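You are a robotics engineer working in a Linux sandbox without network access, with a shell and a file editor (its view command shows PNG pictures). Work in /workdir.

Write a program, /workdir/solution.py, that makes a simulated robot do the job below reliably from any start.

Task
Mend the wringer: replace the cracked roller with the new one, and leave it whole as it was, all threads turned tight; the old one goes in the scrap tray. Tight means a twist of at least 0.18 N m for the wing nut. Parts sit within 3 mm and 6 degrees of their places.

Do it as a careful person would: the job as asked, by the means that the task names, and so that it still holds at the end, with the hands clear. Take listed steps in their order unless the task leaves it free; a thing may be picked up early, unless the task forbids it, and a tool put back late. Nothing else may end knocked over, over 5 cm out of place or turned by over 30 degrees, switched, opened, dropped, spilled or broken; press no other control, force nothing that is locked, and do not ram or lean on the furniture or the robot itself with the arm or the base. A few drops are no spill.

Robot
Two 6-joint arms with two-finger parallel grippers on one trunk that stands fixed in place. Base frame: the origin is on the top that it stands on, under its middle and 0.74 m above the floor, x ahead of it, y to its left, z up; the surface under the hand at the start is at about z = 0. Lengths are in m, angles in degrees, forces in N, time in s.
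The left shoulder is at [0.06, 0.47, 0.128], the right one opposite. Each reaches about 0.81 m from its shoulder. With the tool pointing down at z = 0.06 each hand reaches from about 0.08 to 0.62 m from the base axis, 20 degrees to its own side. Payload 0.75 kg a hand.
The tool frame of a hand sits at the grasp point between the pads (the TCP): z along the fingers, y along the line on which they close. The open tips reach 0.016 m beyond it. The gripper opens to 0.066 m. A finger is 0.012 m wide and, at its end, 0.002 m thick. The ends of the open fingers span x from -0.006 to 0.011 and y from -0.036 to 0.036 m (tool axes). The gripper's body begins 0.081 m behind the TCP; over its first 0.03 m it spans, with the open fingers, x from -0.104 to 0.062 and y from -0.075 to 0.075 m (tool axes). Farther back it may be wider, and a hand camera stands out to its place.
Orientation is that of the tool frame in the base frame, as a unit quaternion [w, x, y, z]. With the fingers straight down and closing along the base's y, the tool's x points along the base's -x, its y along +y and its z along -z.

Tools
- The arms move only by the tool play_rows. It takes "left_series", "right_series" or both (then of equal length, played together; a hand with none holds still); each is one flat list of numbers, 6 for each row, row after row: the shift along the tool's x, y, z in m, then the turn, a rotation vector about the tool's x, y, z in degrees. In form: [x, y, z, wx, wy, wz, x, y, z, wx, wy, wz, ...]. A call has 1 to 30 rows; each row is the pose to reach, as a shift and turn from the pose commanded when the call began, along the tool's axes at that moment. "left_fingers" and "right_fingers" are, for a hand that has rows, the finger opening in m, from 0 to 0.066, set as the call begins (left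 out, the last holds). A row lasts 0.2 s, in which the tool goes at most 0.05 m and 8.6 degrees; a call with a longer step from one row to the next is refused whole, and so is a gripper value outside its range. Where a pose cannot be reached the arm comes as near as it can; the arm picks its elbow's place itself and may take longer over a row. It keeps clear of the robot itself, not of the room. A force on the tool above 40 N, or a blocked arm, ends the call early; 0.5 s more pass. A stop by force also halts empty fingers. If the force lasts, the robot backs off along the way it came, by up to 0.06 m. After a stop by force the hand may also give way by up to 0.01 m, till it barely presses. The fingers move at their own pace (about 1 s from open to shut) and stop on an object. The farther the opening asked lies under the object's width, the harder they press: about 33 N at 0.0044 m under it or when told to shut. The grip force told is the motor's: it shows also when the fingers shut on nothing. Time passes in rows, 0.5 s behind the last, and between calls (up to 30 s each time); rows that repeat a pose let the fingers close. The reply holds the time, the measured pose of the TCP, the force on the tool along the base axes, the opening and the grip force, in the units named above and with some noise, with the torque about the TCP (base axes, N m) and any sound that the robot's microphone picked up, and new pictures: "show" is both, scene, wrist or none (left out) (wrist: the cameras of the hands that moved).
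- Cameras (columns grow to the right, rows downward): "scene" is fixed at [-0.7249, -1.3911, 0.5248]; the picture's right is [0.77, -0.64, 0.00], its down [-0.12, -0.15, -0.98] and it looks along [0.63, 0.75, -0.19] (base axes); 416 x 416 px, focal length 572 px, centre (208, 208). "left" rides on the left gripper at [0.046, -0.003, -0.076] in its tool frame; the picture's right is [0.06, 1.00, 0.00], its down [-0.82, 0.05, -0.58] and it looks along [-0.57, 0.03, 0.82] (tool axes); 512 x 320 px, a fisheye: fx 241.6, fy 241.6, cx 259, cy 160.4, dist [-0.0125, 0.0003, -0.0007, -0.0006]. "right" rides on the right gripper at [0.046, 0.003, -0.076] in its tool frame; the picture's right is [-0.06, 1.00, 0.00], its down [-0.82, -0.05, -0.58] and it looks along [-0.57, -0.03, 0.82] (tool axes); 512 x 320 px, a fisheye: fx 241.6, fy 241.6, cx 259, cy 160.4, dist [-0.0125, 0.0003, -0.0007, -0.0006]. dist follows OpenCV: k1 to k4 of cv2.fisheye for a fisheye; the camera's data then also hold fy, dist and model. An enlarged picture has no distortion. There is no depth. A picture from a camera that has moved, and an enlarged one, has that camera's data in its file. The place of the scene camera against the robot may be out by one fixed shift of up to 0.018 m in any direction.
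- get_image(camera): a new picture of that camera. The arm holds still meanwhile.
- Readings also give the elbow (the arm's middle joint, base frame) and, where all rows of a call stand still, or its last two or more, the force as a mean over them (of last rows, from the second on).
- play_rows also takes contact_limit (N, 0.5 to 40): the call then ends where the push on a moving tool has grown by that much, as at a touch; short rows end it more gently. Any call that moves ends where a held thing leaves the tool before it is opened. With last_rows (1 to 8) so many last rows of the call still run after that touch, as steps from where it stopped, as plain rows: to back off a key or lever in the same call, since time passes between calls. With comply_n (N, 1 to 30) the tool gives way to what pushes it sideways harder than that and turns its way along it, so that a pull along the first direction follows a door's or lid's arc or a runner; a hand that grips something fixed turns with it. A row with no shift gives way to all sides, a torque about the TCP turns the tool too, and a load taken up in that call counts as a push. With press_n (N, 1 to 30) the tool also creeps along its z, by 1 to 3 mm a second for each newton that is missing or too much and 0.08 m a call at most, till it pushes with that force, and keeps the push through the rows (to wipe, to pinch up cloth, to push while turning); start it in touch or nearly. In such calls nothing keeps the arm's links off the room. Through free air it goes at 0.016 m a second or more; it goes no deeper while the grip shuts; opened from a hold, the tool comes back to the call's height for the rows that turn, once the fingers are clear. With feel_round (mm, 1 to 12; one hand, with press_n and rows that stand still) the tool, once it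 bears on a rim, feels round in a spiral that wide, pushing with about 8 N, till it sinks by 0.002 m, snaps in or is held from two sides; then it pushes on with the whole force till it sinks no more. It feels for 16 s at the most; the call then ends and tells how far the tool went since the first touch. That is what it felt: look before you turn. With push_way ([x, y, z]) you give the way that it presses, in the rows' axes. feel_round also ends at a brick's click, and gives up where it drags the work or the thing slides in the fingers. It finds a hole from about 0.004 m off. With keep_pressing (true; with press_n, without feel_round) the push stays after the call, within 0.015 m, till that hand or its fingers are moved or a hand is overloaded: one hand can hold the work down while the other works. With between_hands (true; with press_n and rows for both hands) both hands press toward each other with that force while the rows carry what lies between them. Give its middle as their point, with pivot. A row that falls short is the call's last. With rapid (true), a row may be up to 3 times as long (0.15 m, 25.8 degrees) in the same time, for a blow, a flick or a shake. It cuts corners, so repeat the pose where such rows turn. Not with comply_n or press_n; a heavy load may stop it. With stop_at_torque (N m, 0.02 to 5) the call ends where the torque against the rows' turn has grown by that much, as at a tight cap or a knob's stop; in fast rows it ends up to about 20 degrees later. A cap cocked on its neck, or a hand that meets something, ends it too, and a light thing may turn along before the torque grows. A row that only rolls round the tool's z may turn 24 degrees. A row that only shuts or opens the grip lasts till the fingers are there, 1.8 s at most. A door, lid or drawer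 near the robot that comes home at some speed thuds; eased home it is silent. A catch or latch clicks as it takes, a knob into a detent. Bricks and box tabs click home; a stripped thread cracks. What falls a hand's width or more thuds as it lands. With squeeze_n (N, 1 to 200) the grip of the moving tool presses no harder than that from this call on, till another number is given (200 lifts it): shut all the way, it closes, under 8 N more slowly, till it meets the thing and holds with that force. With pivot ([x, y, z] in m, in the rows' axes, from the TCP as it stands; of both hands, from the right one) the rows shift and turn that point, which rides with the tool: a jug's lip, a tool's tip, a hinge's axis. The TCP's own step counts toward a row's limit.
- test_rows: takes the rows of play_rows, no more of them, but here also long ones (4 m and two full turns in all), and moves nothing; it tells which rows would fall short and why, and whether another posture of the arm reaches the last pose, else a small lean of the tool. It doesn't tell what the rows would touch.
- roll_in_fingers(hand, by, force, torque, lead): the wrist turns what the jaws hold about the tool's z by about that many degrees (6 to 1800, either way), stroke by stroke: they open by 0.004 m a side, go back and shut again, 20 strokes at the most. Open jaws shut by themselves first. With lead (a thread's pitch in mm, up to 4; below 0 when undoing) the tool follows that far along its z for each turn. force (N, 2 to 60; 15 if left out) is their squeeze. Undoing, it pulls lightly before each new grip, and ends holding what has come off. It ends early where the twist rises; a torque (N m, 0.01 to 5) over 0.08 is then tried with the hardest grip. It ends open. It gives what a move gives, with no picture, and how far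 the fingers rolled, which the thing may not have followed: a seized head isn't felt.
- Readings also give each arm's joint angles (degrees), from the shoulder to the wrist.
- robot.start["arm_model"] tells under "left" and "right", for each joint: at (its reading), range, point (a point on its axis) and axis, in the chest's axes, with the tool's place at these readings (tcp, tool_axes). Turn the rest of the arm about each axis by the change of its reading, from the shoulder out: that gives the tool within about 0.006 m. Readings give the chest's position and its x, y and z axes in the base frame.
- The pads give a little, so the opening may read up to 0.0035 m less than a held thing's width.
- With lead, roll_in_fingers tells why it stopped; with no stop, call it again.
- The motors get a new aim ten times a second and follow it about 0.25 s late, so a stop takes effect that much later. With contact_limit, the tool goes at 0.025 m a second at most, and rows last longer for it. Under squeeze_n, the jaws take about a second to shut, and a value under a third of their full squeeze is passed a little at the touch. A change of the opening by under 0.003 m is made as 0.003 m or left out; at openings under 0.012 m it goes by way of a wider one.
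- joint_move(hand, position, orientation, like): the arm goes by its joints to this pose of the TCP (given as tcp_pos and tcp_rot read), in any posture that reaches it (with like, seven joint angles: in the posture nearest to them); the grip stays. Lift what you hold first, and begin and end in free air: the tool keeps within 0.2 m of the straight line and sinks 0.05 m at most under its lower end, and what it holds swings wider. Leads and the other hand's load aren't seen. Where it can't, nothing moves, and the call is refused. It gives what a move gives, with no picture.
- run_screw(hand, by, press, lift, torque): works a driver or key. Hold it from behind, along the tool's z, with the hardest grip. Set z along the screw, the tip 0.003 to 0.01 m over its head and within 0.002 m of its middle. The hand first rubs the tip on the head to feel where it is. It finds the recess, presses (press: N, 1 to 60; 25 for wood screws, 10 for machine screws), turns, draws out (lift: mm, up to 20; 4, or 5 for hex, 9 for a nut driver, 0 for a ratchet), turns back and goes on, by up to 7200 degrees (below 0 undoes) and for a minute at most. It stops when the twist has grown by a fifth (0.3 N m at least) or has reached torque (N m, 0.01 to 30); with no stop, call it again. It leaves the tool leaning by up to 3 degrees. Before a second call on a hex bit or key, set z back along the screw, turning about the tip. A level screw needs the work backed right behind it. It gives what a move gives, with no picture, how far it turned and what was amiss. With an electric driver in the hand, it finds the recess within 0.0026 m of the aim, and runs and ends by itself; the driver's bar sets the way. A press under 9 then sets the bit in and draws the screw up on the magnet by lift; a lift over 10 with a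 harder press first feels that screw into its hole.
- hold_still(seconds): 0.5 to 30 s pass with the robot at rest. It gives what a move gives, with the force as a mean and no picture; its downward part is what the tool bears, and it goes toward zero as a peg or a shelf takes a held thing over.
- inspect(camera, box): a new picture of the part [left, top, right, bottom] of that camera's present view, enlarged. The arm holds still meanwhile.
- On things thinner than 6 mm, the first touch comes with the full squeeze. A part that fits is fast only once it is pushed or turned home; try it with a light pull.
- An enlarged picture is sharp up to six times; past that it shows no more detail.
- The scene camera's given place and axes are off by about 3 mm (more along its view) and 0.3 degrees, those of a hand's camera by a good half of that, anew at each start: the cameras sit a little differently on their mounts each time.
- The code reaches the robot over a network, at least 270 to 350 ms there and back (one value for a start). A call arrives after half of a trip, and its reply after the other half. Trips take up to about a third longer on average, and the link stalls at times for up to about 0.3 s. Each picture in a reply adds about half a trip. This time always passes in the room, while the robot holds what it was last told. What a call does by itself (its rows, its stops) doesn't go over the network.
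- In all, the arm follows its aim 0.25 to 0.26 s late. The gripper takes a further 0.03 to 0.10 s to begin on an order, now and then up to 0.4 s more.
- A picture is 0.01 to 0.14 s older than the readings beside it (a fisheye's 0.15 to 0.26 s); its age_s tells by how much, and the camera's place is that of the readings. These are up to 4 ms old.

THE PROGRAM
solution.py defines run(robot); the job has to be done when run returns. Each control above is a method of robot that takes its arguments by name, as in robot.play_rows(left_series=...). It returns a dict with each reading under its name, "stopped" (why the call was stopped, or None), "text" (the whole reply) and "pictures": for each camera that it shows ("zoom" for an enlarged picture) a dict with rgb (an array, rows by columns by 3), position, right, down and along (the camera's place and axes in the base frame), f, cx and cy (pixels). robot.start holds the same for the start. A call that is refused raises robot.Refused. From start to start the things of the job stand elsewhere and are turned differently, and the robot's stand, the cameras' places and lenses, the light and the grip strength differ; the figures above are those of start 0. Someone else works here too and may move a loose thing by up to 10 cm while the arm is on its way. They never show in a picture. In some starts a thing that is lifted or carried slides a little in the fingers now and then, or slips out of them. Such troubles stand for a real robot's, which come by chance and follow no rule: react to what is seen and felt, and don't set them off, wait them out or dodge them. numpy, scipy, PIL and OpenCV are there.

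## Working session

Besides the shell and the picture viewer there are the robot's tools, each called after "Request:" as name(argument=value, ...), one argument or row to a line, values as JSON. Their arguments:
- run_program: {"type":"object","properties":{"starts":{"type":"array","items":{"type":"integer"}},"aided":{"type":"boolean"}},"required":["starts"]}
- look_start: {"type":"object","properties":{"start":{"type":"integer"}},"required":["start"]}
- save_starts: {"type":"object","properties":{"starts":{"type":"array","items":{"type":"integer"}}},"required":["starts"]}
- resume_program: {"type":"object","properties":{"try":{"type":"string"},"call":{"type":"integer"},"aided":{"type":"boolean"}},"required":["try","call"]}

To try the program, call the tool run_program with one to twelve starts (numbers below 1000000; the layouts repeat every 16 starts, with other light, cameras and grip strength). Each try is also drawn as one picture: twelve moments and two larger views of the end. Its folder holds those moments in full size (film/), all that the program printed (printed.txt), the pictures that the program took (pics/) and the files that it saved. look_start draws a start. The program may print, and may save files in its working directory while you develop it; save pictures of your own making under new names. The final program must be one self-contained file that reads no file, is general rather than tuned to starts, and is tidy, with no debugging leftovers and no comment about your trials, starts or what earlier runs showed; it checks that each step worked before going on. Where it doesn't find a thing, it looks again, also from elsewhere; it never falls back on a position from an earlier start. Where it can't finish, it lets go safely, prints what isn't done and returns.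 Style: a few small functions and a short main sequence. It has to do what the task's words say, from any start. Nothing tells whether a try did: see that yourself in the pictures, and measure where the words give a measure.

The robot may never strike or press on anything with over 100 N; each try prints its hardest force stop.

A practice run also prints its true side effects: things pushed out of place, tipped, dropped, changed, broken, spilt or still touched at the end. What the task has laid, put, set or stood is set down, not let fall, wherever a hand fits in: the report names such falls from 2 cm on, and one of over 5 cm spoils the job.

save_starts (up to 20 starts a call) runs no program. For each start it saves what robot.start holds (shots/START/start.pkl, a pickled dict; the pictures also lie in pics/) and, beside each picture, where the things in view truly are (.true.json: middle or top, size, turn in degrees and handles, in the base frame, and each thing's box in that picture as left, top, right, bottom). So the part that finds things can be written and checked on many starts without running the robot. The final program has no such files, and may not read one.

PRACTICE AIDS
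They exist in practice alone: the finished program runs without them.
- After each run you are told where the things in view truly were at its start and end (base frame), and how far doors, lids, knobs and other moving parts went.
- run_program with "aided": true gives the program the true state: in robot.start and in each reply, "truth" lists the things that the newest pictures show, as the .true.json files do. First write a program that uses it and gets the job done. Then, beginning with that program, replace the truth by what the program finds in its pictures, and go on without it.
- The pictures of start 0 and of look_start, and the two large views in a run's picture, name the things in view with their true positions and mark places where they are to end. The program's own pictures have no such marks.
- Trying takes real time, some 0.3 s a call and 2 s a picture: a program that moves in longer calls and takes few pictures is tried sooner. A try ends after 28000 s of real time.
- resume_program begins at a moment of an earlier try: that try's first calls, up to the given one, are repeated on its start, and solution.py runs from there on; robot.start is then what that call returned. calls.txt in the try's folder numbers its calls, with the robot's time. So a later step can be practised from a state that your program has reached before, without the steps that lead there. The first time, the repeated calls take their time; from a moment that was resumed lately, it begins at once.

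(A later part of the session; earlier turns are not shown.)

```bash
cd /workdir; cat dev/src/c_vision.py
```

```text
# ---------------------------------------------------------------- pictures

class View:
    """A picture and its camera; T is the camera's pose."""

    def __init__(self, picture, base=np.eye(4)):
        self.f = np.array([picture['f'], picture.get('fy', picture['f'])])
        self.centre = np.array([picture['cx'], picture['cy']]) - .5
        self.lens = [*picture['dist'][::-1], 1] if picture.get('model') == 'fisheye' else None
        self.T = base @ from_axes(picture['position'], [picture[k] for k in ('right', 'down', 'along')])
        self.log = np.log(cv2.GaussianBlur(picture['rgb'].astype(np.float32), (0, 0), .7) + 12)
        self.own = []
        self.balance()

    def balance(self):
        """Takes the colour cast out, going by the table."""
        seen, cast = tint(self.log[::4, ::4]).reshape(-1, 3) - COLOURS['table'], np.zeros(3)
        for radius in (.25, .15, .1, .1):
            near = (norm((seen - cast)[:, :2], axis=1) < radius) & (seen[:, 2] > -.7) & (seen[:, 1] - seen[:, 0] > -.17)
            if near.mean() > .08:
                cast = np.median(seen[near], 0)
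        self.log -= np.float32([cast[0], 0, cast[1]])

    def project(self, points):
        Q = apply(inv(self.T), points)
        if self.lens is None:
            return self.centre + self.f * Q[..., :2] / np.maximum(Q[..., 2:], .1)
        angle = np.arctan2(norm(Q[..., :2], axis=-1, keepdims=True), Q[..., 2:])
        return self.centre + self.f * unit(Q[..., :2]) * angle * np.polyval(self.lens, np.minimum(angle, 1.4) ** 2)

    def rays(self, pixels):
        m = (pixels - self.centre) / self.f
        angle = radius = norm(m, axis=-1, keepdims=True)
        for _ in range(4):
            angle = np.arctan(radius) if self.lens is None else radius / np.polyval(self.lens, angle ** 2)
        return np.concatenate([unit(m) * np.sin(angle), np.cos(angle)], -1) @ self.T[:3, :3].T

    def shows(self, pixels):
        inside = ((pixels > 3) & (pixels < np.array(self.log.shape[1::-1]) - 4)).all(-1)
        return inside if self.lens is None else inside & (norm(pixels - self.centre, axis=-1) < 250)


def sample(image, pixels):
    """The image's values at any array of pixel positions."""
    flat = pixels.reshape(-1, 2).astype(np.float32)
    rows = np.pad(flat, ((0, 1000 - len(flat) % 1000), (0, 0))).reshape(-1, 1000, 2)
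    values = cv2.remap(image, rows, None, cv2.INTER_LINEAR, borderMode=cv2.BORDER_REPLICATE)
    return values.reshape(-1, *image.shape[2:])[:len(flat)].reshape(pixels.shape[:-1] + image.shape[2:])


def tint(log):
    """Log RGB in the terms of COLOURS."""
    return log @ np.array([[1, 0, 0], [-1, -1, 1], [0, 1, 0]], np.float32)


def across(view, points, tangents):
    """Pixels of edge points, and the edges' normals in the picture."""
    pixels = view.project(points)
    return pixels, unit(view.project(points + .1 * tangents) - pixels)[:, ::-1] * (-1, 1)


def outline(view, things, others):
    """Visible edge points of the things: points, pixels, normals and the colours on both sides."""
    eye, rows = view.T[:3, 3], []
    for number, (T, solid) in enumerate((thing.T, solid) for thing in things for solid in thing.solids):
        a, b, n1, n2 = (solid.edges @ T[:3, :3].T).transpose(1, 0, 2)
        a, b = a + T[:3, 3], b + T[:3, 3]
        front1, front2 = ((eye - a) * n1).sum(1) > 0, ((eye - a) * n2).sum(1) > 0
        drawn = (front1 != front2) | (front1 & ((n1 * n2).sum(1) < .85))
        length = norm(b - a, axis=1) / norm((a + b) / 2 - eye, axis=1) * view.f[0]
        count = np.minimum(length / 4 + np.arange(len(a)) * .618 % 1, 300).astype(int) * drawn
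        edge = np.repeat(np.arange(len(a)), count)
        along = (np.arange(len(edge)) - (np.cumsum(count) - count)[edge] + .5) / count[edge]
        rows.append(np.c_[a[edge] + (b - a)[edge] * along[:, None], unit(b - a)[edge], np.full(len(edge), number)])
    rows = np.vstack(rows)
    rows = rows[view.shows(view.project(rows[:, :3]))]
    points, owner, scene = rows[:, :3], rows[:, 6], [*things, *others, *view.own]
    pixels, normals = across(view, points, rows[:, 3:6])
    rays = np.vstack([unit(points - eye), view.rays(pixels - 2 * normals), view.rays(pixels + 2 * normals)])
    distance, solid = (x.reshape(3, -1) for x in cast(scene, eye, rays))
    keep = (distance[0] > norm(points - eye, axis=1) - .4) & (solid[1:] == owner).any(0)
    colours = np.array([s.colour for thing in scene for s in thing.solids] + ['table'])
    return points[keep], pixels[keep], normals[keep], colours[solid[1:, keep]]


def find_edges(view, pixels, normals, sides, window):
    """Along each normal, the offset of the best step between the expected colours, and its weight."""
    steps, weights = np.arange(-window - 2.5, window + 2.6, .5), np.array([1, 1, .25])
    line = pixels[:, None] + steps[:, None] * normals[:, None]
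    log = sum(sample(view.log, line + k * normals[:, None, ::-1] * (1, -1)) for k in (-1, 0, 1)) / 3
    seen, alike = tint(log) * weights, (sides[0] == sides[1])[:, None]
    before, after = (np.array([COLOURS[c] for c in side]).reshape(-1, 1, 3) * weights for side in sides)
    change = seen[:, 7:-3] - seen[:, 3:-7]
    score = np.where(alike, np.abs(change[..., 2]), (change * unit(after - before)).sum(2))
    for colour, expected, side in ((seen[:, :-10], before, sides[0]), (seen[:, 10:], after, sides[1])):
        score = score * np.exp(-np.minimum(norm(colour - expected, axis=2), .5) ** 2 / .15 * (side != 'any')[:, None])
    row, best = np.arange(len(pixels)), np.argmax(score * np.exp(-.5 * (steps[5:-5] / window) ** 2), 1)
    weight = np.clip(score[row, best] / .06, 0, 1) * (0 < best) * (best < 4 * window) * np.where(alike[:, 0], .5, 1)
    ramp = np.exp(log[row[:, None], best[:, None] + np.arange(1, 10)])
    rise = (np.diff(ramp, axis=1) * (ramp[:, -1:] - ramp[:, :1])).sum(2)
    rise = np.maximum(rise - .4 * rise.max(1, keepdims=True), 0) + 1e-9
    return steps[best + 5] + rise @ np.arange(-1.75, 2, .5) / rise.sum(1), weight


def solve(residual, x, weight, spread, scale):
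    """One robust least-squares step with a prior of zero: the estimate, its information, the residuals."""
    J = np.array([residual(x + e) - residual(x - e) for e in np.eye(len(x)) * .01]).T / .02
    start, step, prior = residual(x), 0 * x, np.diag(np.array(spread, float) ** -2)
    for width in (3, 2, 1.5, 1, 1, 1):
        k = weight / (1 + ((start + J @ step) / scale / width) ** 2) ** 2 / scale ** 2 / 8
        information = J.T @ (J * k[:, None]) + prior
        step = -np.linalg.solve(information, J.T @ (k * start) + prior @ x)
    return x + step, information, start + J @ step


class Fit:
    """Moves things together, by about `spread` in the axes of `frame`, till their edges match the picture.

    Edges are sought within `reach` pixels. motion: what to apply to the poses; share: the part of the `count` edge points that matches.
    """

    def __init__(self, view, things, others, frame, spread, reach):
        x, self.motion = np.zeros(6), np.eye(4)
        for window in (w for w in (16, 12, 8, 6, 4, 2.5, 2) if w <= reach):
            points, pixels, normals, sides = outline(view, [t.at(self.motion @ t.T) for t in things], others)
            offset, weight = find_edges(view, pixels, normals, sides, window)
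            local = apply(inv(self.motion @ frame), points)

            def residual(x):
                return ((view.project(apply(frame @ twist(x), local)) - pixels) * normals).sum(1) - offset

            x, self.information, miss = solve(residual, x, weight, spread, max(window / 4, .6))
            self.motion = frame @ twist(x) @ inv(frame)
        borders = sides[0] != sides[1]
        self.count = borders.sum()
        self.share = ((np.abs(miss) < 1) & (weight > .3) & borders).sum() / max(self.count, 20)
        self.T = self.motion @ things[0].T


def likeness(view, known):
    """At every second pixel: how far the camera sees, and how like each colour it is, unless a known thing is why."""
    seen, scene = tint(view.log[::2, ::2]), [*known, *view.own]
    misfit = {name: (((seen - colour) * (1, 1, .15)) ** 2).sum(2) for name, colour in COLOURS.items() if name != 'any'}
    least = np.min(list(misfit.values()), 0)
    like = {name: np.exp((least - value) / .012) for name, value in misfit.items()}
    pixels = 2. * np.moveaxis(np.indices(least.shape)[::-1], 0, 2)
    depth, solid = (x.reshape(least.shape) for x in cast(scene, view.T[:3, 3], view.rays(pixels).reshape(-1, 3)))
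    depth[~view.shows(pixels) | ((like['finger'] > .9) & (seen[..., 2] < 3.9))] = 0
    names, new = np.array([s.colour for thing in scene for s in thing.solids] + [''])[solid], 1
    for name in set(names.flat) - {''}:
        new = new * (1 - like[name] * ndimage.binary_dilation(names == name, iterations=2))
    return np.float32(np.minimum(depth, 3000)), {name: np.float32(value * new) for name, value in like.items()}


def marks(thing, count=60):
    """Well spread points just under the thing's surface and on the table round it, and their colours."""
    solids = [s for s in thing.solids if s.colour not in ('steel', 'label') and s.extent.min() > .5]
    points = [s.middle + (skin([s], max(norm(s.extent) / 12, 2)) - s.middle) * np.maximum(1 - 3 / s.extent, .4) for s in solids]
    colours = np.repeat([s.colour for s in solids], [len(p) for p in points])
    points, above = apply(thing.T, np.vstack(points)), np.array([0, 0, 500])
    first = cast([Thing(solids, thing.T)], above, unit(points - above))[1]
    shown = np.array([s.colour for s in solids])[first] == colours
    points, colours, distance, chosen = points[shown], colours[shown], np.inf, [0]
    while len(chosen) < count:
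        distance = np.minimum(distance, norm(points - points[chosen[-1]], axis=1))
        chosen.append(distance.argmax())
    low, high = points.min(0) - 14, points.max(0) + 14
    ring = [(low + (high - low) * (i / 4, j / 4, 0)) * (1, 1, 0) for i, j in product(range(5), repeat=2) if {i, j} & {0, 4}]
    return np.vstack([points[chosen], ring]), [*colours[chosen], *['table'] * len(ring)]


class Evidence:
    """What several views tell of the colours over a patch of the table, besides the known things."""
    CELL = 4

    def __init__(self, views, known, centre, reach):
        self.xs, self.ys = (np.arange(c - r, c + r, self.CELL) for c, r in zip(centre, reach))
        self.maps, self.levels = [(view, *likeness(view, known)) for view in views], {}

    def level(self, z, colour):
        """The evidence for a colour at a height; what no view shows counts a little."""
        if (z, colour) not in self.levels:
            points = np.stack(np.meshgrid(self.xs, self.ys, [z], indexing='ij'), -1)[:, :, 0]
            total, count = .03, .1
            for view, depth, like in self.maps:
                pixels = view.project(points)
                visible = view.shows(pixels) & (norm(points - view.T[:3, 3], axis=2) < sample(depth, pixels / 2) + 8)
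                total, count = total + visible * sample(like[colour], pixels / 2), count + visible
            self.levels[z, colour] = np.float32(total / count)
        return self.levels[z, colour]

    def at(self, points, colour):
        """The evidence for a colour on the table under the points."""
        return sample(self.level(0, colour), (points[:, 1::-1] - (self.ys[0], self.xs[0])) / self.CELL)

    def score(self, points, colours):
        """For each place on the grid, the mean evidence at the points shifted there."""
        total = 0
        for (x, y, z), colour in zip(points, colours):
            level = self.level(z // 8 * 8 + 4 if z < 48 else z // 16 * 16 + 8, colour)
            total = total + cv2.warpAffine(level, np.c_[np.eye(2), [-y / self.CELL, -x / self.CELL]], level.shape[::-1])
        return total / len(points)

    def best(self, thing, count):
        """The likeliest poses of a thing that lies in one of its rests, turned by one of its yaws."""
        found, chosen = [], []
        for rest in thing.rests:
            points, colours = marks(thing.at(rest))
            for yaw in thing.yaws:
                score = self.score(points @ rot([0, 0, yaw]).T, colours)
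                i, j = np.unravel_index(score.argmax(), score.shape)
                found.append((score[i, j], upright((self.xs[i], self.ys[j], 0), yaw) @ rest))
        for score, T in sorted(found, key=lambda f: -f[0]):
            if len(chosen) < count and score > .35 and all(np.abs(gap(T, other)).max() > 15 for other in chosen):
                chosen.append(T)
        return chosen
```

```bash
cd /workdir; cat dev/src/d_arm.py dev/src/e_bench.py
```

```text
# ---------------------------------------------------------------- arms

REACH = 597


class Chain:
    """Kinematics of one arm."""
    JOINTS = [0, 1, 3, 4, 5, 6]

    def __init__(self, start, name, base):
        model, chest = start['arm_model'][name], base @ from_axes(start['chest position'], start['chest axes'])
        self.zero, self.range, points, axes = (np.array(model[k])[self.JOINTS] for k in ('at', 'range', 'point', 'axis'))
        self.points, self.axes = apply(chest, 1000 * points), unit(axes @ chest[:3, :3].T)
        self.tool = chest @ from_axes(model['tcp'], model['tool_axes'])

    def forward(self, q):
        """Tool pose and Jacobian."""
        M, points, axes = np.eye(4), [], []
        for R, point, axis in zip(rot(self.axes * (q - self.zero)[:, None]), self.points, self.axes):
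            points.append(apply(M, point))
            axes.append(M[:3, :3] @ axis)
            M = M @ pose(point - R @ point, R)
        T = M @ self.tool
        return T, np.c_[np.radians(np.cross(axes, T[:3, 3] - points)), axes].T

    def inverse(self, T, q):
        """Joint angles near q for the pose, whatever their ranges."""
        weights = np.array([1, 1, 1, 4, 4, 4])
        for _ in range(40):
            reached, J = self.forward(q)
            miss, J = gap(T, reached), J * weights[:, None]
            if np.abs(miss).max() < .05:
                return q
            step = np.linalg.solve(J.T @ J + .3 * np.eye(6), J.T @ (miss * weights))
            q = q + step * min(1, 20 / np.abs(step).max())
        raise Trouble(f'{T[:3, 3].round()} is out of reach')


class Arm:
    """One arm with its camera.

    Two Kalman filters make it exact. One holds the errors of the readings: joint offsets, camera mount,
    place of the base, and a local rest. The other holds how far each joint sags and lags behind its command.
    """

    def __init__(self, robot, name, side):
        self.robot, self.name, self.side, self.reply, self.base = robot, name, side, robot.start, np.eye(4)
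        self.chain, self.command = Chain(robot.start, name, self.base), self.read
        self.part, self.hold = None, None
        self.mount = inv(self.read) @ View(robot.start['pictures'][name], self.base).T
        self.errors = np.zeros(24)
        self.doubt = np.diag(np.r_[1, 1, 1, 3, 3, 3, 3, 3, 2, .3, .3, .3, 8, 8, 2, .3, .3, 2, .5, .5, .5, .2, .2, .2] ** 2)
        self.give = np.array([(0, 0, lag, 0) for lag in (.27, .42, .48, .1, .1, .3)])
        self.give_doubt = np.array([np.diag([.4, .5, .35 * lag, .1]) ** 2 for lag in self.give[:, 2]])
        self.unloaded = self.give, self.give_doubt

    def rebase(self, base):
        self.command = base @ inv(self.base) @ self.command
        self.base, self.chain = base, Chain(self.robot.start, self.name, base)

    def adopt_base(self):
        """Moves the base to where the calibration has found it."""
        centre = pose((0, 0, 100))
        self.rebase(nudge(centre, self.errors[12:18]) @ inv(centre) @ self.base)
        self.errors[12:18] = 0

    def value(self, key):
        return np.array(self.reply[f'{self.name}_{key}'])

    @property
    def read(self):
        return self.base @ pose(1000 * self.value('tcp_pos'), Rotation.from_quat(np.roll(self.value('tcp_rot'), -1)).as_matrix())

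    @property
    def q(self):
        return self.value('joint angles')[Chain.JOINTS]

    @property
    def opening(self):
        return 1000 * self.value('grip_width')

    @property
    def tool(self):
        return self.corrected(self.read, self.q)

    def effects(self, T, q, camera=False):
        """How each error moves the tool, or the tool as its camera judges it."""
        R, base = T[:3, :3] * camera, np.eye(6)
        base[:3, 3:] = np.radians(np.cross(np.eye(3), T[:3, 3] - (0, 0, 100))).T
        return np.hstack([self.chain.forward(q)[1], block_diag(R, R), base, np.eye(6)])

    def corrected(self, read, q):
        return nudge(read, self.effects(read, q) @ self.errors)

    def learn(self, effects, measured, noise):
        gain = self.doubt @ effects.T @ inv(effects @ self.doubt @ effects.T + noise)
        self.errors = self.errors + gain @ measured
        self.doubt = self.doubt - gain @ effects @ self.doubt

    def aim(self, T, q):
        """The reading and joint angles at which the tool truly is at T."""
        read = T
        for _ in range(2):
            read = nudge(read, gap(T, self.corrected(read, q)))
            q = self.chain.inverse(read, q)
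        return nudge(read, gap(T, self.corrected(read, q))), q

    def bearing(self, T):
        """The direction from the shoulder to the wrist, which is also the middle of the hand's range of headings."""
        x, y, _ = apply(T, (0, 0, -200)) - self.chain.points[1]
        return np.degrees(np.arctan2(y, x))

    def wrist(self, T):
        """The heading of T, unwrapped."""
        return self.bearing(T) + wrap(heading(T) - self.bearing(T))

    def stretch(self, T):
        return norm(apply(T, (0, 0, -200)) - self.chain.points[1])

    def reaches(self, T):
        """Whether the pose is within reach with some reserve."""
        if not 200 < self.stretch(T) < REACH or abs(self.bearing(T)) > 120:
            return False
        q, start = self.chain.zero.copy(), self.chain.tool
        q[0] += (self.bearing(T) - self.bearing(start)) * self.chain.axes[0, 2]
        q[5] += (wrap(heading(T) - self.bearing(T)) - wrap(heading(start) - self.bearing(start))) * self.side
        try:
            q = self.aim(T, q)[1]
        except Trouble:
            return False
        return (np.abs(q - self.chain.range.mean(1)) < np.ptp(self.chain.range, axis=1) / 2 - 3).all()

    def line(self, A, B, step):
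        yaw, shift = np.array([0, 0, self.wrist(B) - self.wrist(A)]), B[:3, 3] - A[:3, 3]
        tilt = rotvec(rot(-yaw) @ B[:3, :3] @ A[:3, :3].T)
        count = int(max(norm(shift) / step, norm(tilt + yaw) / 7.5)) + 1
        return [pose(A[:3, 3] + shift * t, rot(yaw * t) @ rot(tilt * t) @ A[:3, :3]) for t in np.arange(1, count + 1) / count]

    def play(self, commands, opening=None, **options):
        """Sends the commanded poses as rows; tells whether they ran to their end."""
        poses = [self.command]
        for T in commands:
            step, last = gap(T, poses[-1]), poses[-1]
            local = step[3:] @ last[:3, :3]
            rolls = norm(step[:3]) < 1e-6 and norm(local[:2]) < 1e-6
            count = int(max(norm(step[:3]) / 48, norm(local) / (23 if rolls else 8.4))) + 1
            poses += [nudge(last, step * k / count) for k in range(1, count + 1)]
        if opening is not None:
            options[self.name + '_fingers'] = opening / 1000
        for i in range(1, len(poses), 30):
            steps = [inv(self.command) @ T for T in poses[i:i + 30]]
            rows = [float(v) for T in steps for v in (*T[:3, 3] / 1000, *rotvec(T[:3, :3]))]
            self.reply = self.robot.play_rows(**{self.name + '_series': rows}, **options)
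            self.command = self.command @ steps[-1]
            if self.reply['stopped']:
                print('   STOP', self.reply['stopped'])  # DEV
                self.command = self.lead(self.read, self.q)
                break
        done = not self.reply['stopped']
        if self.part:
            self.part.T = self.tool @ self.hold
            self.feel()
        return done

    def trail(self, q, way=0):
        """What each joint's sag and lag go by: its lever, and the way it moves."""
        lever = self.chain.forward(q)[1][2] / -10
        return np.c_[np.ones(6), lever, -way * np.ones(6), -way * np.abs(lever)]

    def lead(self, read, q, way=0):
        """The command that brings the joints, moving that way, to a reading; or with no way, rests them there."""
        return nudge(read, -self.chain.forward(q)[1] @ (self.give * self.trail(q, way)).sum(1))

    def feel(self):
        """Makes sure that the part is still between the fingers."""
        if self.opening < self.part.width - 4:
            self.reply = self.robot.hold_still(seconds=1)
            if self.opening < 2:
                part = self.part
                self.load(None)
                raise Lost(f'the {part.name} has slipped out of the fingers')

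    def load(self, part):
        """Notes what the hand now holds."""
        self.part, self.hold = part, part and inv(self.tool) @ part.T
        if part:
            self.unloaded = self.give.copy(), self.give_doubt.copy()
            self.give_doubt += np.diag([0, 2, 0, .5]) ** 2 * part.mass ** 2
        else:
            self.give, self.give_doubt = self.unloaded

    def move(self, *goals, step=40, free=True, **options):
        """Straight moves of the true tool. Free ones, which touch nothing, teach sag and lag."""
        start, first = self.tool, self.q
        q = turned = self.aim(start, first)[1]
        way, commands = np.zeros(6), []
        for A, B in zip((start, *goals), goals):
            for T in self.line(A, B, step):
                read, q = self.aim(T, q)
                moved = np.abs(q - turned) > .03
                way, turned = np.where(moved, np.sign(q - turned), way), np.where(moved, q, turned)
                commands.append(self.lead(read, q, way))
            commands += commands[-1:] * 2
        if not self.play(commands + [self.lead(read, q)], **options):
            raise Trouble(f"the {self.name} hand was stopped: {self.reply['stopped']}")
        distance = norm(gap(goals[-1], start)[:3])
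        self.errors[18:] *= np.exp(-distance / 150)
        self.doubt[18:, 18:] += np.diag([.25] * 3 + [.0225] * 3) * min(1, distance / 100 + .05)
        self.give_doubt += np.diag([np.abs(q - first)[1:3].max() * .006 + .02, 0, .01, 0]) ** 2
        J = self.chain.forward(q)[1]
        misses = np.linalg.solve(J.T @ J + np.eye(6) * .01, J.T @ gap(self.read, read))
        for j in np.flatnonzero(way * free):
            h, doubt = self.trail(q, way)[j], self.give_doubt[j]
            doubt[0, 0] += max(0, misses[j] ** 2 - 9 * h @ doubt @ h - .25)
            gain = doubt @ h / (h @ doubt @ h + .005)
            self.give[j] += gain * misses[j]
            doubt -= np.outer(gain, h @ doubt)

    def settle(self, T, tolerance=.5, tries=3):
        for _ in range(tries):
            if np.abs(gap(self.tool, T)).max() > tolerance:
                self.move(T)

    def grip(self, opening):
        self.play([self.command], opening)

    def look(self, zoom=None):
        if zoom is None:
            picture = self.robot.get_image(camera=self.name)['pictures'][self.name]
        else:
            picture = self.robot.inspect(camera=self.name, box=zoom)['pictures']['zoom']
        view = View(picture, self.base)
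        view.read = view.T @ inv(self.mount)
        return self.place(view)

    def place(self, view):
        """Puts the view's camera and the fingers where the calibration has them."""
        view.tool = self.corrected(view.read, self.q)
        view.T = view.tool @ twist(self.errors[6:12]) @ self.mount
        view.own = [Thing(finger_shape(self.opening), view.tool)]
        return view

    def calibrate_mount(self):
        """Measures the camera against the rims of the open fingers."""
        view, x = self.look(), np.zeros(3)
        rim = np.array([[(15, 18.5, -20), (7.8, 2.9, 16)], [(-1.9, 0, 16), (-14.9, 3.6, -20)]]) + (0, self.opening / 2, 0)
        lines = [(a * (1, s, 1), (b - a) * (1, s, 1), s) for a, b in rim for s in (1, -1)]
        points = np.array([a + d * t for a, d, _ in lines for t in np.linspace(.08, .92, 24)])
        tangents = np.repeat([-s * unit(d) for _, d, s in lines], 24, 0) @ view.tool[:3, :3].T
        sides = np.repeat([['any'], ['finger']], len(points), 1)
        for window in (12, 8, 5, 3, 2):
            pixels, normals = across(view, apply(view.tool, points - x), tangents)
            offset, weight = find_edges(view, pixels, normals, sides, window)

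            def residual(x):
                return ((view.project(apply(view.tool, points - x)) - pixels) * normals).sum(1) - offset

            x, information, _ = solve(residual, x, weight, [6, 6, 6], max(window / 4, .5))
        self.learn(np.eye(24)[6:9], x, inv(information) + np.eye(3) * .09)

    def calibrate(self, view, known, others):
        """Corrects the arm by where the view shows the known things; tells whether it found them."""
        effects = self.effects(view.read, self.q, camera=True)
        spread = 2 * np.sqrt(np.diag(effects @ self.doubt @ effects.T)) + [1, 1, 1, .3, .3, .3]
        fit = Fit(view, known, others, pose(view.tool[:3, 3]), spread, 16 if norm(spread[3:]) > 3 else 6)
        print('   cal', self.name, gap(inv(fit.motion) @ view.tool, view.tool), '%.2f %d' % (fit.share, fit.count))  # DEV
        if fit.share < .5 or fit.count < 60:
            return False
        noise = inv(fit.information) + np.diag([.04] * 3 + [.005] * 3)
        self.learn(effects, gap(inv(fit.motion) @ view.tool, view.tool), noise)
        self.place(view)
        return True


# ---------------------------------------------------------------- the bench

class Part(Thing):
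    """A part of the wringer.

    depth: how far it sits in its seat; point: where the fingers take it; width: what they then read.
    sides, leans and shifts vary the grip; rolls and turns leave the part looking the same.
    """
    sides, leans, shifts, rolls, turns, mass, long = (90, -90), (0,), (0,), (0,), (0,), .05, False

    def __init__(self, name, solids, seat):
        super().__init__(solids, pose(seat))
        self.name, self.seat, self.points = name, self.T, skin(solids, 8)
        self.rests = [pose([0, 0, -self.points[:, 2].min()])]

    def grips(self):
        """Tool poses in the part's frame."""
        return [upright((0, shift, self.point[1]), side) @ down((self.point[0], 0, 0), 0, lean)
                for side, lean, shift in product(self.sides, self.leans, self.shifts)]

    def alike(self, T):
        """The poses that come to the same as T."""
        return [T @ pose(R=rot([0, 0, turn]) @ rot([0, roll, 0])) for roll in self.rolls for turn in self.turns]

    def lift(self, T):
        """How far to raise it from T to have it clear."""
        return 14 + self.depth * (T[2, 3] > 90)


class Nut(Part):
    depth, point, width, sides, turns = STUD_TOP - BAR_TOP, (1, 19.3), 16.5, (90,), (0, 180)


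class Bar(Part):
    depth, point, width, leans, mass, long = STUD_TOP - BAR_TOP + 16, (2.5, 12), 33.3, (0, 10, -10, 20, -20), .15, True


class Bearing(Part):
    depth, point, width, leans = 23.5, (2.5, 47), 16.5, (0, 10, -10)


class Roller(Part):
    depth, point, width, mass, long = 30.5, (1, 3), 44, .45, True
    sides, leans, shifts = (90,), (0, 10, -10, 20, -20), (0, 12, -12, 24, -24)
    rolls, turns = (0, 10, -10, 20, -20, 30, -30), (0, 180)


class Bench:
    """The arms, and what is known of the things on the table."""

    def __init__(self, robot):
        self.arms = [Arm(robot, 'left', 1), Arm(robot, 'right', -1)]
        self.body, self.frame, self.tray = Thing(robot_shape()), Thing(frame_shape()), Thing(tray_shape())
        self.nuts = [Nut(f'{arm.name} wing nut', nut_shape(), (0, STUD_Y * arm.side, BAR_TOP)) for arm in self.arms]
        self.bearings = [Bearing(f'{arm.name} bearing', bearing_shape(), (0, 131.5 * arm.side, 104)) for arm in self.arms]
        self.bar = Bar('pressure bar', bar_shape(), (0, 0, BAR_TOP - 8))
        self.old = Roller('cracked roller', roller_shape('cracked'), (0, 0, 102))
        self.new = Roller('new roller', roller_shape('cream'), (0, 0, 102))
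        self.things = [self.body, self.frame, *self.nuts, *self.bearings, self.bar, self.old]
        self.bare, self.reserved = None, {self.new: self.new}

    def other(self, arm):
        return self.arms[arm is self.arms[0]]

    def others(self, *left_out):
        return [thing for thing in self.things if thing not in left_out]

    def around(self, arm, *left_out):
        """What an arm sees and has to avoid."""
        return [*self.others(*left_out), Thing(hand_shape(self.other(arm).opening), self.other(arm).tool)]

    def look(self, arm):
        """A picture, which also calibrates the arm where it shows the wringer."""
        view = arm.look()
        arm.calibrate(view, [self.frame], self.around(arm, self.frame))
        if arm.part:
            arm.part.T = arm.tool @ arm.hold
        return view

    def refit(self, arm, view, thing, spread, turns=(0,), frame=None):
        """Moves the thing to where the view shows it; tells whether it is there."""
        frame = thing.T if frame is None else frame
        fit = max((Fit(view, [thing.at(thing.T @ upright((0, 0, 0), turn))], self.around(arm, thing), frame, spread, 12)
                   for turn in turns), key=lambda fit: fit.share)
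        print('   fit', getattr(thing, 'name', ''), gap(fit.T, thing.T), '%.2f %d' % (fit.share, fit.count))  # DEV
        DEV.fit(self, arm, view, thing, fit)  # DEV
        if fit.share > .45:
            thing.T = fit.T
        return fit.share > .45

    def search(self, thing, views, centre=(50, 0), reach=(340, 640)):
        """Moves the thing to where the views show it on a patch of the table; tells whether it is there."""
        others, best = self.others(thing), 0
        for T in Evidence(views, others, centre, reach).best(thing, 6):
            fits = [Fit(view, [thing.at(T)], others, pose(T[:3, 3]), [12, 12, 3, 1, 1, 6], 12) for view in views]
            scores = [fit.count * (fit.share - .45) for fit in fits]
            if sum(scores) > best:
                best, thing.T = sum(scores), fits[np.argmax(scores)].T
        print('   search', best, thing.T[:3, 3], heading(thing.T))  # DEV
        return best > 0
```

```bash
cd /workdir; cat dev/src/f_moves.py dev/src/g_job.py
```

```text
# ---------------------------------------------------------------- planning

OVERVIEWS = [(300, 170), (210, 110), (260, 380)]
OPEN, APPROACH = 66, 45


def overview(arm, number):
    x, y = OVERVIEWS[number]
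    return arm.base @ down((x, y * arm.side, 300), 0, -12)


def ways(arm, start, goal, clear):
    """Corner poses of ways from start to goal: straight across or round by the front, low and short ones first."""
    found, heights = [], range(0, 301, 15)
    columns = [[T for T in (raised(end, max(0, z - end[2, 3])) for z in heights) if clear(T)] for end in (start, goal)]
    for z in sorted({T[2, 3] for column in columns for T in column}) if all(columns) else ():
        A, B = (min(column, key=lambda T: abs(T[2, 3] - z)) for column in columns)
        between, top = arm.line(A, B, 10), max(A[2, 3], B[2, 3])
        found.append((A[2, 3] + B[2, 3], [A, B]))
        for turned, y in product((.5, 0, 1), (0, 150, 300)):
            corner = pose((-120, y * arm.side, top), between[int(turned * (len(between) - 1))][:3, :3])
            found.append((2 * top + 100 + (norm(gap(corner, A)[:3]) + norm(gap(corner, B)[:3])) / 10, [A, corner, B]))
    return [way for _, way in sorted(found, key=lambda f: f[0])]


def travel(bench, arm, goal, **options):
    """Moves the hand, and what it holds, along a clear way."""
    start, around, points = arm.tool, bench.around(arm, arm.part), hand_points(round(arm.opening) if arm.part else OPEN)
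    if (np.abs(gap(goal, start))[[0, 1, 3, 4, 5]] < (8, 8, 3, 3, 5)).all():
        return arm.move(goal, step=15, **options)
    if arm.part:
        points = np.vstack([points, apply(arm.hold, arm.part.points)])

    def clear(T):
        swept = apply(T, points)
        return 170 < arm.stretch(T) < REACH + 1 and swept[:, 2].min() > 12 and clear_of(swept, around, margin)

    for margin in (14, 9, 5, 1):
        for way in ways(arm, start, goal, clear):
            if all(clear(T) for A, B in zip(way, way[1:]) for T in arm.line(A, B, 15)):
                print('   travel', arm.name, margin, [T[:3, 3].round().tolist() for T in way])  # DEV
                stops = [B for A, B in zip([start, *way], [*way, goal]) if norm(gap(A, B)) > .01]
                return arm.move(*stops, step=20 if arm.part else 35, **options)
    raise Trouble(f'the {arm.name} hand has no clear way')


def retire(bench, arm):
    if np.abs(gap(arm.tool, overview(arm, 2))).max() > 25:
        travel(bench, arm, overview(arm, 2))


def effort(arm, part, T, grip):
    """How awkward the grip is with the part at T: a tilted hand, a twisted wrist, a stretched arm."""
    tool = T @ grip
    return (np.degrees(np.arccos(min(1, -tool[2, 2]))) / 10 + abs(arm.wrist(tool) - arm.bearing(tool)) / 400 * (T[2, 3] > 90)
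            + max(0, arm.stretch(raised(tool, part.lift(T))) - 560) / 8)


def easiest(bench, arm, part, poses, grip, margin):
    """Of some poses of the part, the easiest one at which the open hand has room for this grip, or None."""
    for T in sorted(poses, key=lambda T: round(effort(arm, part, T, grip), 2)):
        tool = T @ grip
        if all(arm.stretch(P) < REACH for P in (raised(tool, part.lift(T)), backed(tool, APPROACH))):
            hand = apply(tool, np.vstack([hand_points(OPEN), hand_points(part.width)]))
            if (hand[:, 2].min() > min(margin, 1.5) and clear_of(hand, bench.others(part), margin)
                    and arm.reaches(tool) and arm.reaches(raised(tool, part.lift(T)))):
                return T


def plan(bench, part, goals):
    """The easiest arm and grip to bring the part to one of the goals, or None. A round part is turned to suit."""
    def cost(arm, grip):
        ends = sum(min(effort(arm, part, T, grip) for T in poses) for poses in (part.alike(part.T), goals))
        return ends + abs(grip[1, 3]) / 8 + arm.stretch(part.T @ grip) / 300

    options = sorted(product(bench.arms, part.grips()), key=lambda option: cost(*option))
    for margin, (arm, grip) in product((10, 6, 3), options):
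        start = easiest(bench, arm, part, part.alike(part.T), grip, margin)
        if start is not None and easiest(bench, arm, part, goals, grip, margin) is not None:
            part.T = start
            return arm, grip


def parking(bench, part):
    """Poses of the part on bare table, clear of all else, the handiest first."""
    def free(T):
        points = apply(T, part.points)
        return (norm(gap(T, bench.body.T)[:2]) > 175 and bench.bare.at(points, 'table').min() > .5
                and clear_of(points, bench.others(part), 38)
                and clear_of(points, [thing for owner, thing in bench.reserved.items() if owner is not part], 50))

    spots = [upright((x, y, 0), yaw) @ part.rests[0] for x in range(-220, 200, 20) for y in range(-500, 500, 20)
             for yaw in ((0, 30, -30, 90, -90) if part.long else (0,))]
    spots.sort(key=lambda T: norm([T[0, 3] + 110, T[1, 3] - 1.7 * part.seat[1, 3], heading(T)]))
    return list(islice(filter(free, spots), 40))


# ---------------------------------------------------------------- handling

def survey(bench, numbers=(0, 1, 2)):
    views = []
    for arm in bench.arms:
        for number in numbers:
            travel(bench, arm, overview(arm, number), opening=OPEN)
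            views.append(bench.look(arm))
    return views


def find_again(bench, part):
    """Looks for a part that has been moved or has fallen: close by, and then all over the table."""
    for numbers in ((0, 1, 2), (1, 0, 2)):
        if bench.search(part, survey(bench, numbers)):
            return
    raise Trouble(f'the {part.name} is nowhere to be seen')


def measure(bench, arm):
    """Finds how the part sits in the fingers, or for a long part over the wringer, how the other hand sees it there."""
    part, view = arm.part, bench.look(arm)
    if not part.long:
        view = arm.look(zoom=[176, 50, 336, 210])
    spin = isinstance(part, Nut)
    seen = bench.refit(arm, view, part, [3, .7, 2, .7, 4, 8 if spin else .5], (0, 15, -15) if spin else (0,), view.tool)
    arm.hold = inv(arm.tool) @ part.T
    return seen


def watch(bench, arm):
    """Has the other hand look at the end of a long part over the wringer."""
    helper, part = bench.other(arm), arm.part
    post = down((-15, 215 * helper.side, part.seat[2, 3] + 100 if part is bench.bar else 235), 0, 6)
    if np.abs(gap(helper.tool, post)).max() > 15:
        travel(bench, helper, post)
    seen = bench.refit(helper, bench.look(helper), part, [2, 4, 1.5, 1.5, .2, .7], frame=pose(part.T[:3, 3]))
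    arm.hold = inv(arm.tool) @ part.T
    return seen


def shut_on(arm, part, T):
    """Goes in to the tool pose T and shuts the fingers on the part."""
    arm.move(backed(T, 6), step=10)
    arm.move(T, step=4)
    arm.settle(T, .8, 2)
    error = gap(arm.tool, T)  # DEV
    arm.grip(0)
    print('   shut', part.name, error, arm.opening, arm.value('contact_force'))  # DEV
    if abs(arm.opening - part.width) > 3.5:
        arm.grip(OPEN)
        arm.move(backed(arm.tool, APPROACH), step=10)
        raise Lost(f'the fingers did not get the {part.name}')
    arm.load(part)
    arm.hold[1, 3] = 0


def lift(bench, arm):
    start, height = arm.tool, arm.part.lift(arm.part.T)
    arm.move(raised(start, height / 2), step=5, free=False)
    arm.move(raised(start, height), step=5)
    measure(bench, arm)


def fetch(bench, part, goals):
    """Picks the part up so that it can go to one of the goals."""
    for _ in range(3):
        choice = plan(bench, part, goals)
        if choice is None:
            raise Trouble(f'no hand can move the {part.name}')
        arm, grip = choice
        print('  plan', part.name, arm.name, 'shift %.0f lean %.0f' % (grip[1, 3], np.degrees(np.arcsin(grip[1, 2]))), rotvec(part.T[:3, :3]).round())  # DEV
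        retire(bench, bench.other(arm))
        travel(bench, arm, backed(part.T @ grip, APPROACH), opening=OPEN)
        expected, view = part.T, bench.look(arm)
        if part.T[2, 3] < 90 and not bench.refit(arm, view, part, [4, 4, 2, 1.5 * part.long + .2, .2, 6]):
            raise Lost(f'the {part.name} is not where it was')
        if norm(gap(part.T, expected)[:3]) < 8:
            shut_on(arm, part, part.T @ grip)
            lift(bench, arm)
            return arm
    raise Lost(f'the {part.name} keeps moving')


def lower(arm, T, start):
    """Lowers the hand from a height over the tool pose T till it bears on something."""
    for height in (*np.linspace(start, 0, int(start / 8) + 2)[1:], -3, -5, -7, -9, -11):
        arm.move(raised(T, height), step=3, free=False)
        print('   lower %.1f' % height, gap(arm.tool, raised(T, height))[:3], arm.value('contact_force'))  # DEV
        if gap(arm.tool, T)[2] - height > (9 if height >= 0 else 4 + 4 * arm.part.mass):
            return


def set_down(bench, arm, goals):
    """Brings the held part to rest at one of the goals."""
    part = arm.part
    for margin in (10, 6, 3, -2):
        goal = easiest(bench, arm, part, goals, inv(arm.hold), margin)
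        if goal is not None:
            break
    else:
        raise Trouble(f'the {arm.name} hand has nowhere to put the {part.name}')
    fitted = goal[2, 3] > 90
    entrance = part.depth + part.seat[2, 3] - goal[2, 3] if fitted else 0
    aim = pose([0, np.sign(goal[1, 3]) * isinstance(part, Bearing) * fitted, 0]) @ goal
    travel(bench, arm, raised(aim, entrance + 14) @ inv(arm.hold))
    for _ in range(1 + fitted):
        if not (watch if fitted and part.long else measure)(bench, arm):
            raise Trouble(f'the {part.name} cannot be made out in the hand')
        arm.settle(raised(aim, entrance + 7) @ inv(arm.hold), .5 if fitted else 2)
    lower(arm, aim @ inv(arm.hold), entrance + 7)
    print('  set down', part.name, gap(part.T, goal))  # DEV
    if fitted and part.long:
        watch(bench, arm)
    if fitted and not (np.abs(gap(part.T, goal)) < (3, 3.5, 3, 3, 3, 6)).all():
        print('  off by', gap(part.T, goal))  # DEV
        arm.move(raised(aim, entrance + 14) @ inv(arm.hold), step=5, free=False)
        raise Trouble(f'the {part.name} did not go home')


def let_go(bench, arm):
    arm.load(None)
    arm.play([arm.lead(arm.read, arm.q)])
    arm.grip(OPEN)
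    arm.move(backed(arm.tool, APPROACH), step=10)


def release(bench, arm):
    """Lets go of the part and makes sure that it stays."""
    part = arm.part
    let_go(bench, arm)
    view = bench.look(arm)
    if part.T[2, 3] < 90 and not bench.refit(arm, view, part, [4, 4, 1, .3, .3, 8]):
        raise Lost(f'the {part.name} did not stay where it was put')


def bring(bench, part, goals, finish=release):
    """Takes the part to one of the goals, trying again after a mishap."""
    for attempt in range(8):
        try:
            arm = next((arm for arm in bench.arms if arm.part is part), None) or fetch(bench, part, goals)
            set_down(bench, arm, goals)
            return finish(bench, arm)
        except Lost as trouble:
            print(trouble)
            DEV.trouble(bench, trouble)  # DEV
            find_again(bench, part)
        except Trouble as trouble:
            print(trouble)
            DEV.trouble(bench, trouble)  # DEV
    raise Trouble(f'the {part.name} could not be moved')
# ---------------------------------------------------------------- wing nuts

UNDO, DO_UP = 1, -1
THREAD_START = 180.7


def nut_grip(arm, nut, way):
    """The grip on the hub that leaves the longest stroke that way."""
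    middle = arm.bearing(down(nut.T[:3, 3])) - 75 * way
    yaw = middle + wrap(heading(nut.T) + 90 - middle, 180)
    return upright(nut.T[:3, 3] + (0, 0, nut.point[1]), yaw) @ down((nut.point[0], 0, 0))


def take_nut(bench, arm, nut, way):
    """Grips the nut on its stud."""
    height = nut.T[2, 3]
    bench.refit(arm, bench.look(arm), nut, [1.5, 1.5, .3, .3, .3, 20], (0, 25, -25))
    nut.T = upright((*nut.T[:2, 3], height), heading(nut.T))
    T = nut_grip(arm, nut, way)
    arm.move(T, step=8)
    arm.settle(T, .8, 2)
    error = gap(arm.tool, T)[:3]  # DEV
    arm.grip(0)
    print('  take', nut.name, '%.1f' % height, round(heading(nut.T)), error, arm.opening)  # DEV
    nut.T = upright((*nut.seat[:2, 3], height), heading(nut.T))
    return abs(arm.opening - nut.width) < 3.5


def stroke(arm, nut, way):
    """Turns the gripped nut by up to half a turn; tells whether it went all the way without coming tight."""
    start, before, T = arm.command, arm.wrist(arm.tool), nut.T
    angle = min(180, 165 - way * (before - arm.bearing(arm.tool)))
    rows = [start @ twist([0, 0, 0, 0, 0, -way * a]) for a in np.linspace(0, angle, 9 if way == UNDO else 13)[1:]]
    done = arm.play(rows) if way == UNDO else arm.play(rows, stop_at_torque=.25)
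    turned = arm.wrist(arm.tool) - before
    nut.T = T @ twist([0, 0, turned / 360 * PITCH, 0, 0, turned])
    print('   stroke %.0f' % turned, arm.value('wrist_torque'), arm.value('contact_force'))  # DEV
    return done


def comes_off(arm):
    """Pulls lightly on the gripped nut."""
    start, height = arm.command, arm.tool[2, 3]
    for pull, rise in ((9, 1.2), (15, 6)):
        arm.play([raised(start, pull)] * 2)
        print('   pull', pull, '%.1f' % (arm.tool[2, 3] - height), arm.value('contact_force'))  # DEV
        if arm.tool[2, 3] - height < rise:
            arm.play([start])
            return False
    return True


def wind_back(arm, nut, way):
    """Opens the fingers and turns the hand back over the nut for the next stroke."""
    arm.grip(60)
    start, angle = raised(arm.command, 10), arm.wrist(nut_grip(arm, nut, way)) - arm.wrist(arm.tool)
    arm.play([start @ twist([0, 0, 0, 0, 0, -a]) for a in (0, angle / 2, angle)])


def unscrew(bench, nut):
    arm = bench.arms[bench.nuts.index(nut)]
    travel(bench, arm, raised(nut_grip(arm, nut, UNDO), 30), opening=60)
    for _ in range(30):
        if take_nut(bench, arm, nut, UNDO):
            stroke(arm, nut, UNDO)
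            hold = inv(arm.tool) @ nut.T
            if nut.T[2, 3] > THREAD_START - 1.5 and comes_off(arm):
                nut.T = arm.tool @ hold
                arm.load(nut)
                return bring(bench, nut, parking(bench, nut), release) if lift_off(bench, arm) else None
        wind_back(arm, nut, UNDO)
    raise Trouble(f'the {nut.name} does not come off')


def lift_off(bench, arm):
    arm.move(raised(arm.tool, 12), step=5)
    measure(bench, arm)
    return True


def start_thread(bench, arm):
    """Gives the nut that rests on its stud a first half turn, and makes sure that the thread has taken it."""
    nut = arm.part
    arm.play([raised(arm.lead(arm.read, arm.q), -2)])
    stroke(arm, nut, DO_UP)
    if comes_off(arm):
        raise Trouble(f'the thread did not take the {nut.name}')
    arm.load(None)
    nut.T = upright((*nut.seat[:2, 3], THREAD_START - PITCH / 2), heading(nut.T))


def screw_on(bench, nut):
    arm = bench.arms[bench.nuts.index(nut)]
    on_stud = (*nut.seat[:2, 3], THREAD_START)
    bring(bench, nut, [upright(on_stud, arm.bearing(down(on_stud)) + 15)], start_thread)
    stops = 0
    for _ in range(30):
        wind_back(arm, nut, DO_UP)
        if take_nut(bench, arm, nut, DO_UP):
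            stops = 0 if stroke(arm, nut, DO_UP) else stops + 1
            if stops == 2 and nut.T[2, 3] < BAR_TOP + 2:
                nut.T[2, 3] = BAR_TOP
                arm.grip(60)
                return arm.move(backed(arm.tool, APPROACH), step=10)
    raise Trouble(f'the {nut.name} does not come tight')


# ---------------------------------------------------------------- the job

def find_wringer(bench):
    """Looks for the wringer, and makes its frame the world's."""
    whole = Thing([Solid(s.colour, apply(t.T, s.points)) for t in (bench.frame, bench.bar, bench.old) for s in t.solids],
                  yaws=range(0, 360, 6))
    for number in range(len(OVERVIEWS)):
        fits = []
        for arm in bench.arms:
            arm.move(overview(arm, number), opening=OPEN)
            view = arm.look()
            fits += [Fit(view, [whole.at(T)], [], pose(view.tool[:3, 3]), [15, 15, 8, 4, 4, 6], 16)
                     for T in Evidence([view], [bench.body], (350, 0), (330, 600)).best(whole, 4)]
        fit = max(fits, key=lambda fit: fit.count * (fit.share - .4), default=None)
        print('wringer', [(round(float(f.share), 2), int(f.count), round(heading(f.T))) for f in fits])  # DEV
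        if fit and fit.share > .65 and fit.count > 300:
            bench.body.T = inv(upright((*fit.T[:2, 3], 0), heading(fit.T)))
            for arm in bench.arms:
                arm.rebase(bench.body.T)
            return
    raise Trouble('the wringer is nowhere to be seen')


def get_ready(bench):
    """Calibrates the arms on the wringer and finds the loose things."""
    for arm in bench.arms:
        arm.calibrate_mount()
    find_wringer(bench)
    for arm in bench.arms:
        arm.move(overview(arm, 2))
    for arm in bench.arms:
        y, known, seen = STUD_Y * arm.side, [bench.frame, bench.bar, bench.old], 0
        for T in (overview(arm, 0), down((-40, y, 270)), down((0, y, 235), -90 * arm.side), down((0, y, 235), 180), down((0, y, 235))):
            arm.move(T)
            seen += arm.calibrate(arm.look(), known, bench.around(arm, *known))
        arm.adopt_base()
        retire(bench, arm)
        if seen < 3:
            raise Trouble(f'the {arm.name} camera does not make out the wringer')
    bench.body.T = bench.arms[0].base
    views = survey(bench)
    for thing in (Thing(leaflet_shape(), yaws=range(-40, 41, 3)), bench.tray, Thing(cradle_shape()), bench.new):
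        if bench.search(thing, views) or bench.search(thing, views + survey(bench)):
            bench.things.append(thing)
    if bench.tray not in bench.things or bench.new not in bench.things:
        raise Trouble('the scrap tray or the new roller is nowhere to be seen')
    bench.bare = Evidence(views, [bench.body], (0, 0), (420, 700))
    bench.bare.level(0, 'table')  # DEV
    bench.bare.maps = []  # DEV
    bench.reserved.update({bench.bar: bench.bar.at(T) for T in parking(bench, bench.bar)[:1]})


def put_aside(bench, part):
    bring(bench, part, parking(bench, part))


def put_in(bench, part):
    bring(bench, part, part.alike(part.seat))


def scrap(bench, roller):
    bring(bench, roller, roller.alike(bench.tray.T @ pose([0, 0, 27])))


def steps(bench):
    return [('finding the things', get_ready),
            *((f'taking off the {nut.name}', unscrew, nut) for nut in bench.nuts),
            *((f'taking out the {part.name}', put_aside, part) for part in (bench.bar, *bench.bearings)),
            ('scrapping the cracked roller', scrap, bench.old),
            *((f'putting in the {part.name}', put_in, part) for part in (bench.new, *bench.bearings, bench.bar)),
            *((f'screwing on the {nut.name}', screw_on, nut) for nut in bench.nuts)]


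def run(robot):
    bench = Bench(robot)
    todo = steps(bench)
    while todo:
        name, action, *arguments = todo[0]
        action(bench, *arguments)
        print('done:', todo.pop(0)[0])
    for arm in bench.arms:
        retire(bench, arm)
```

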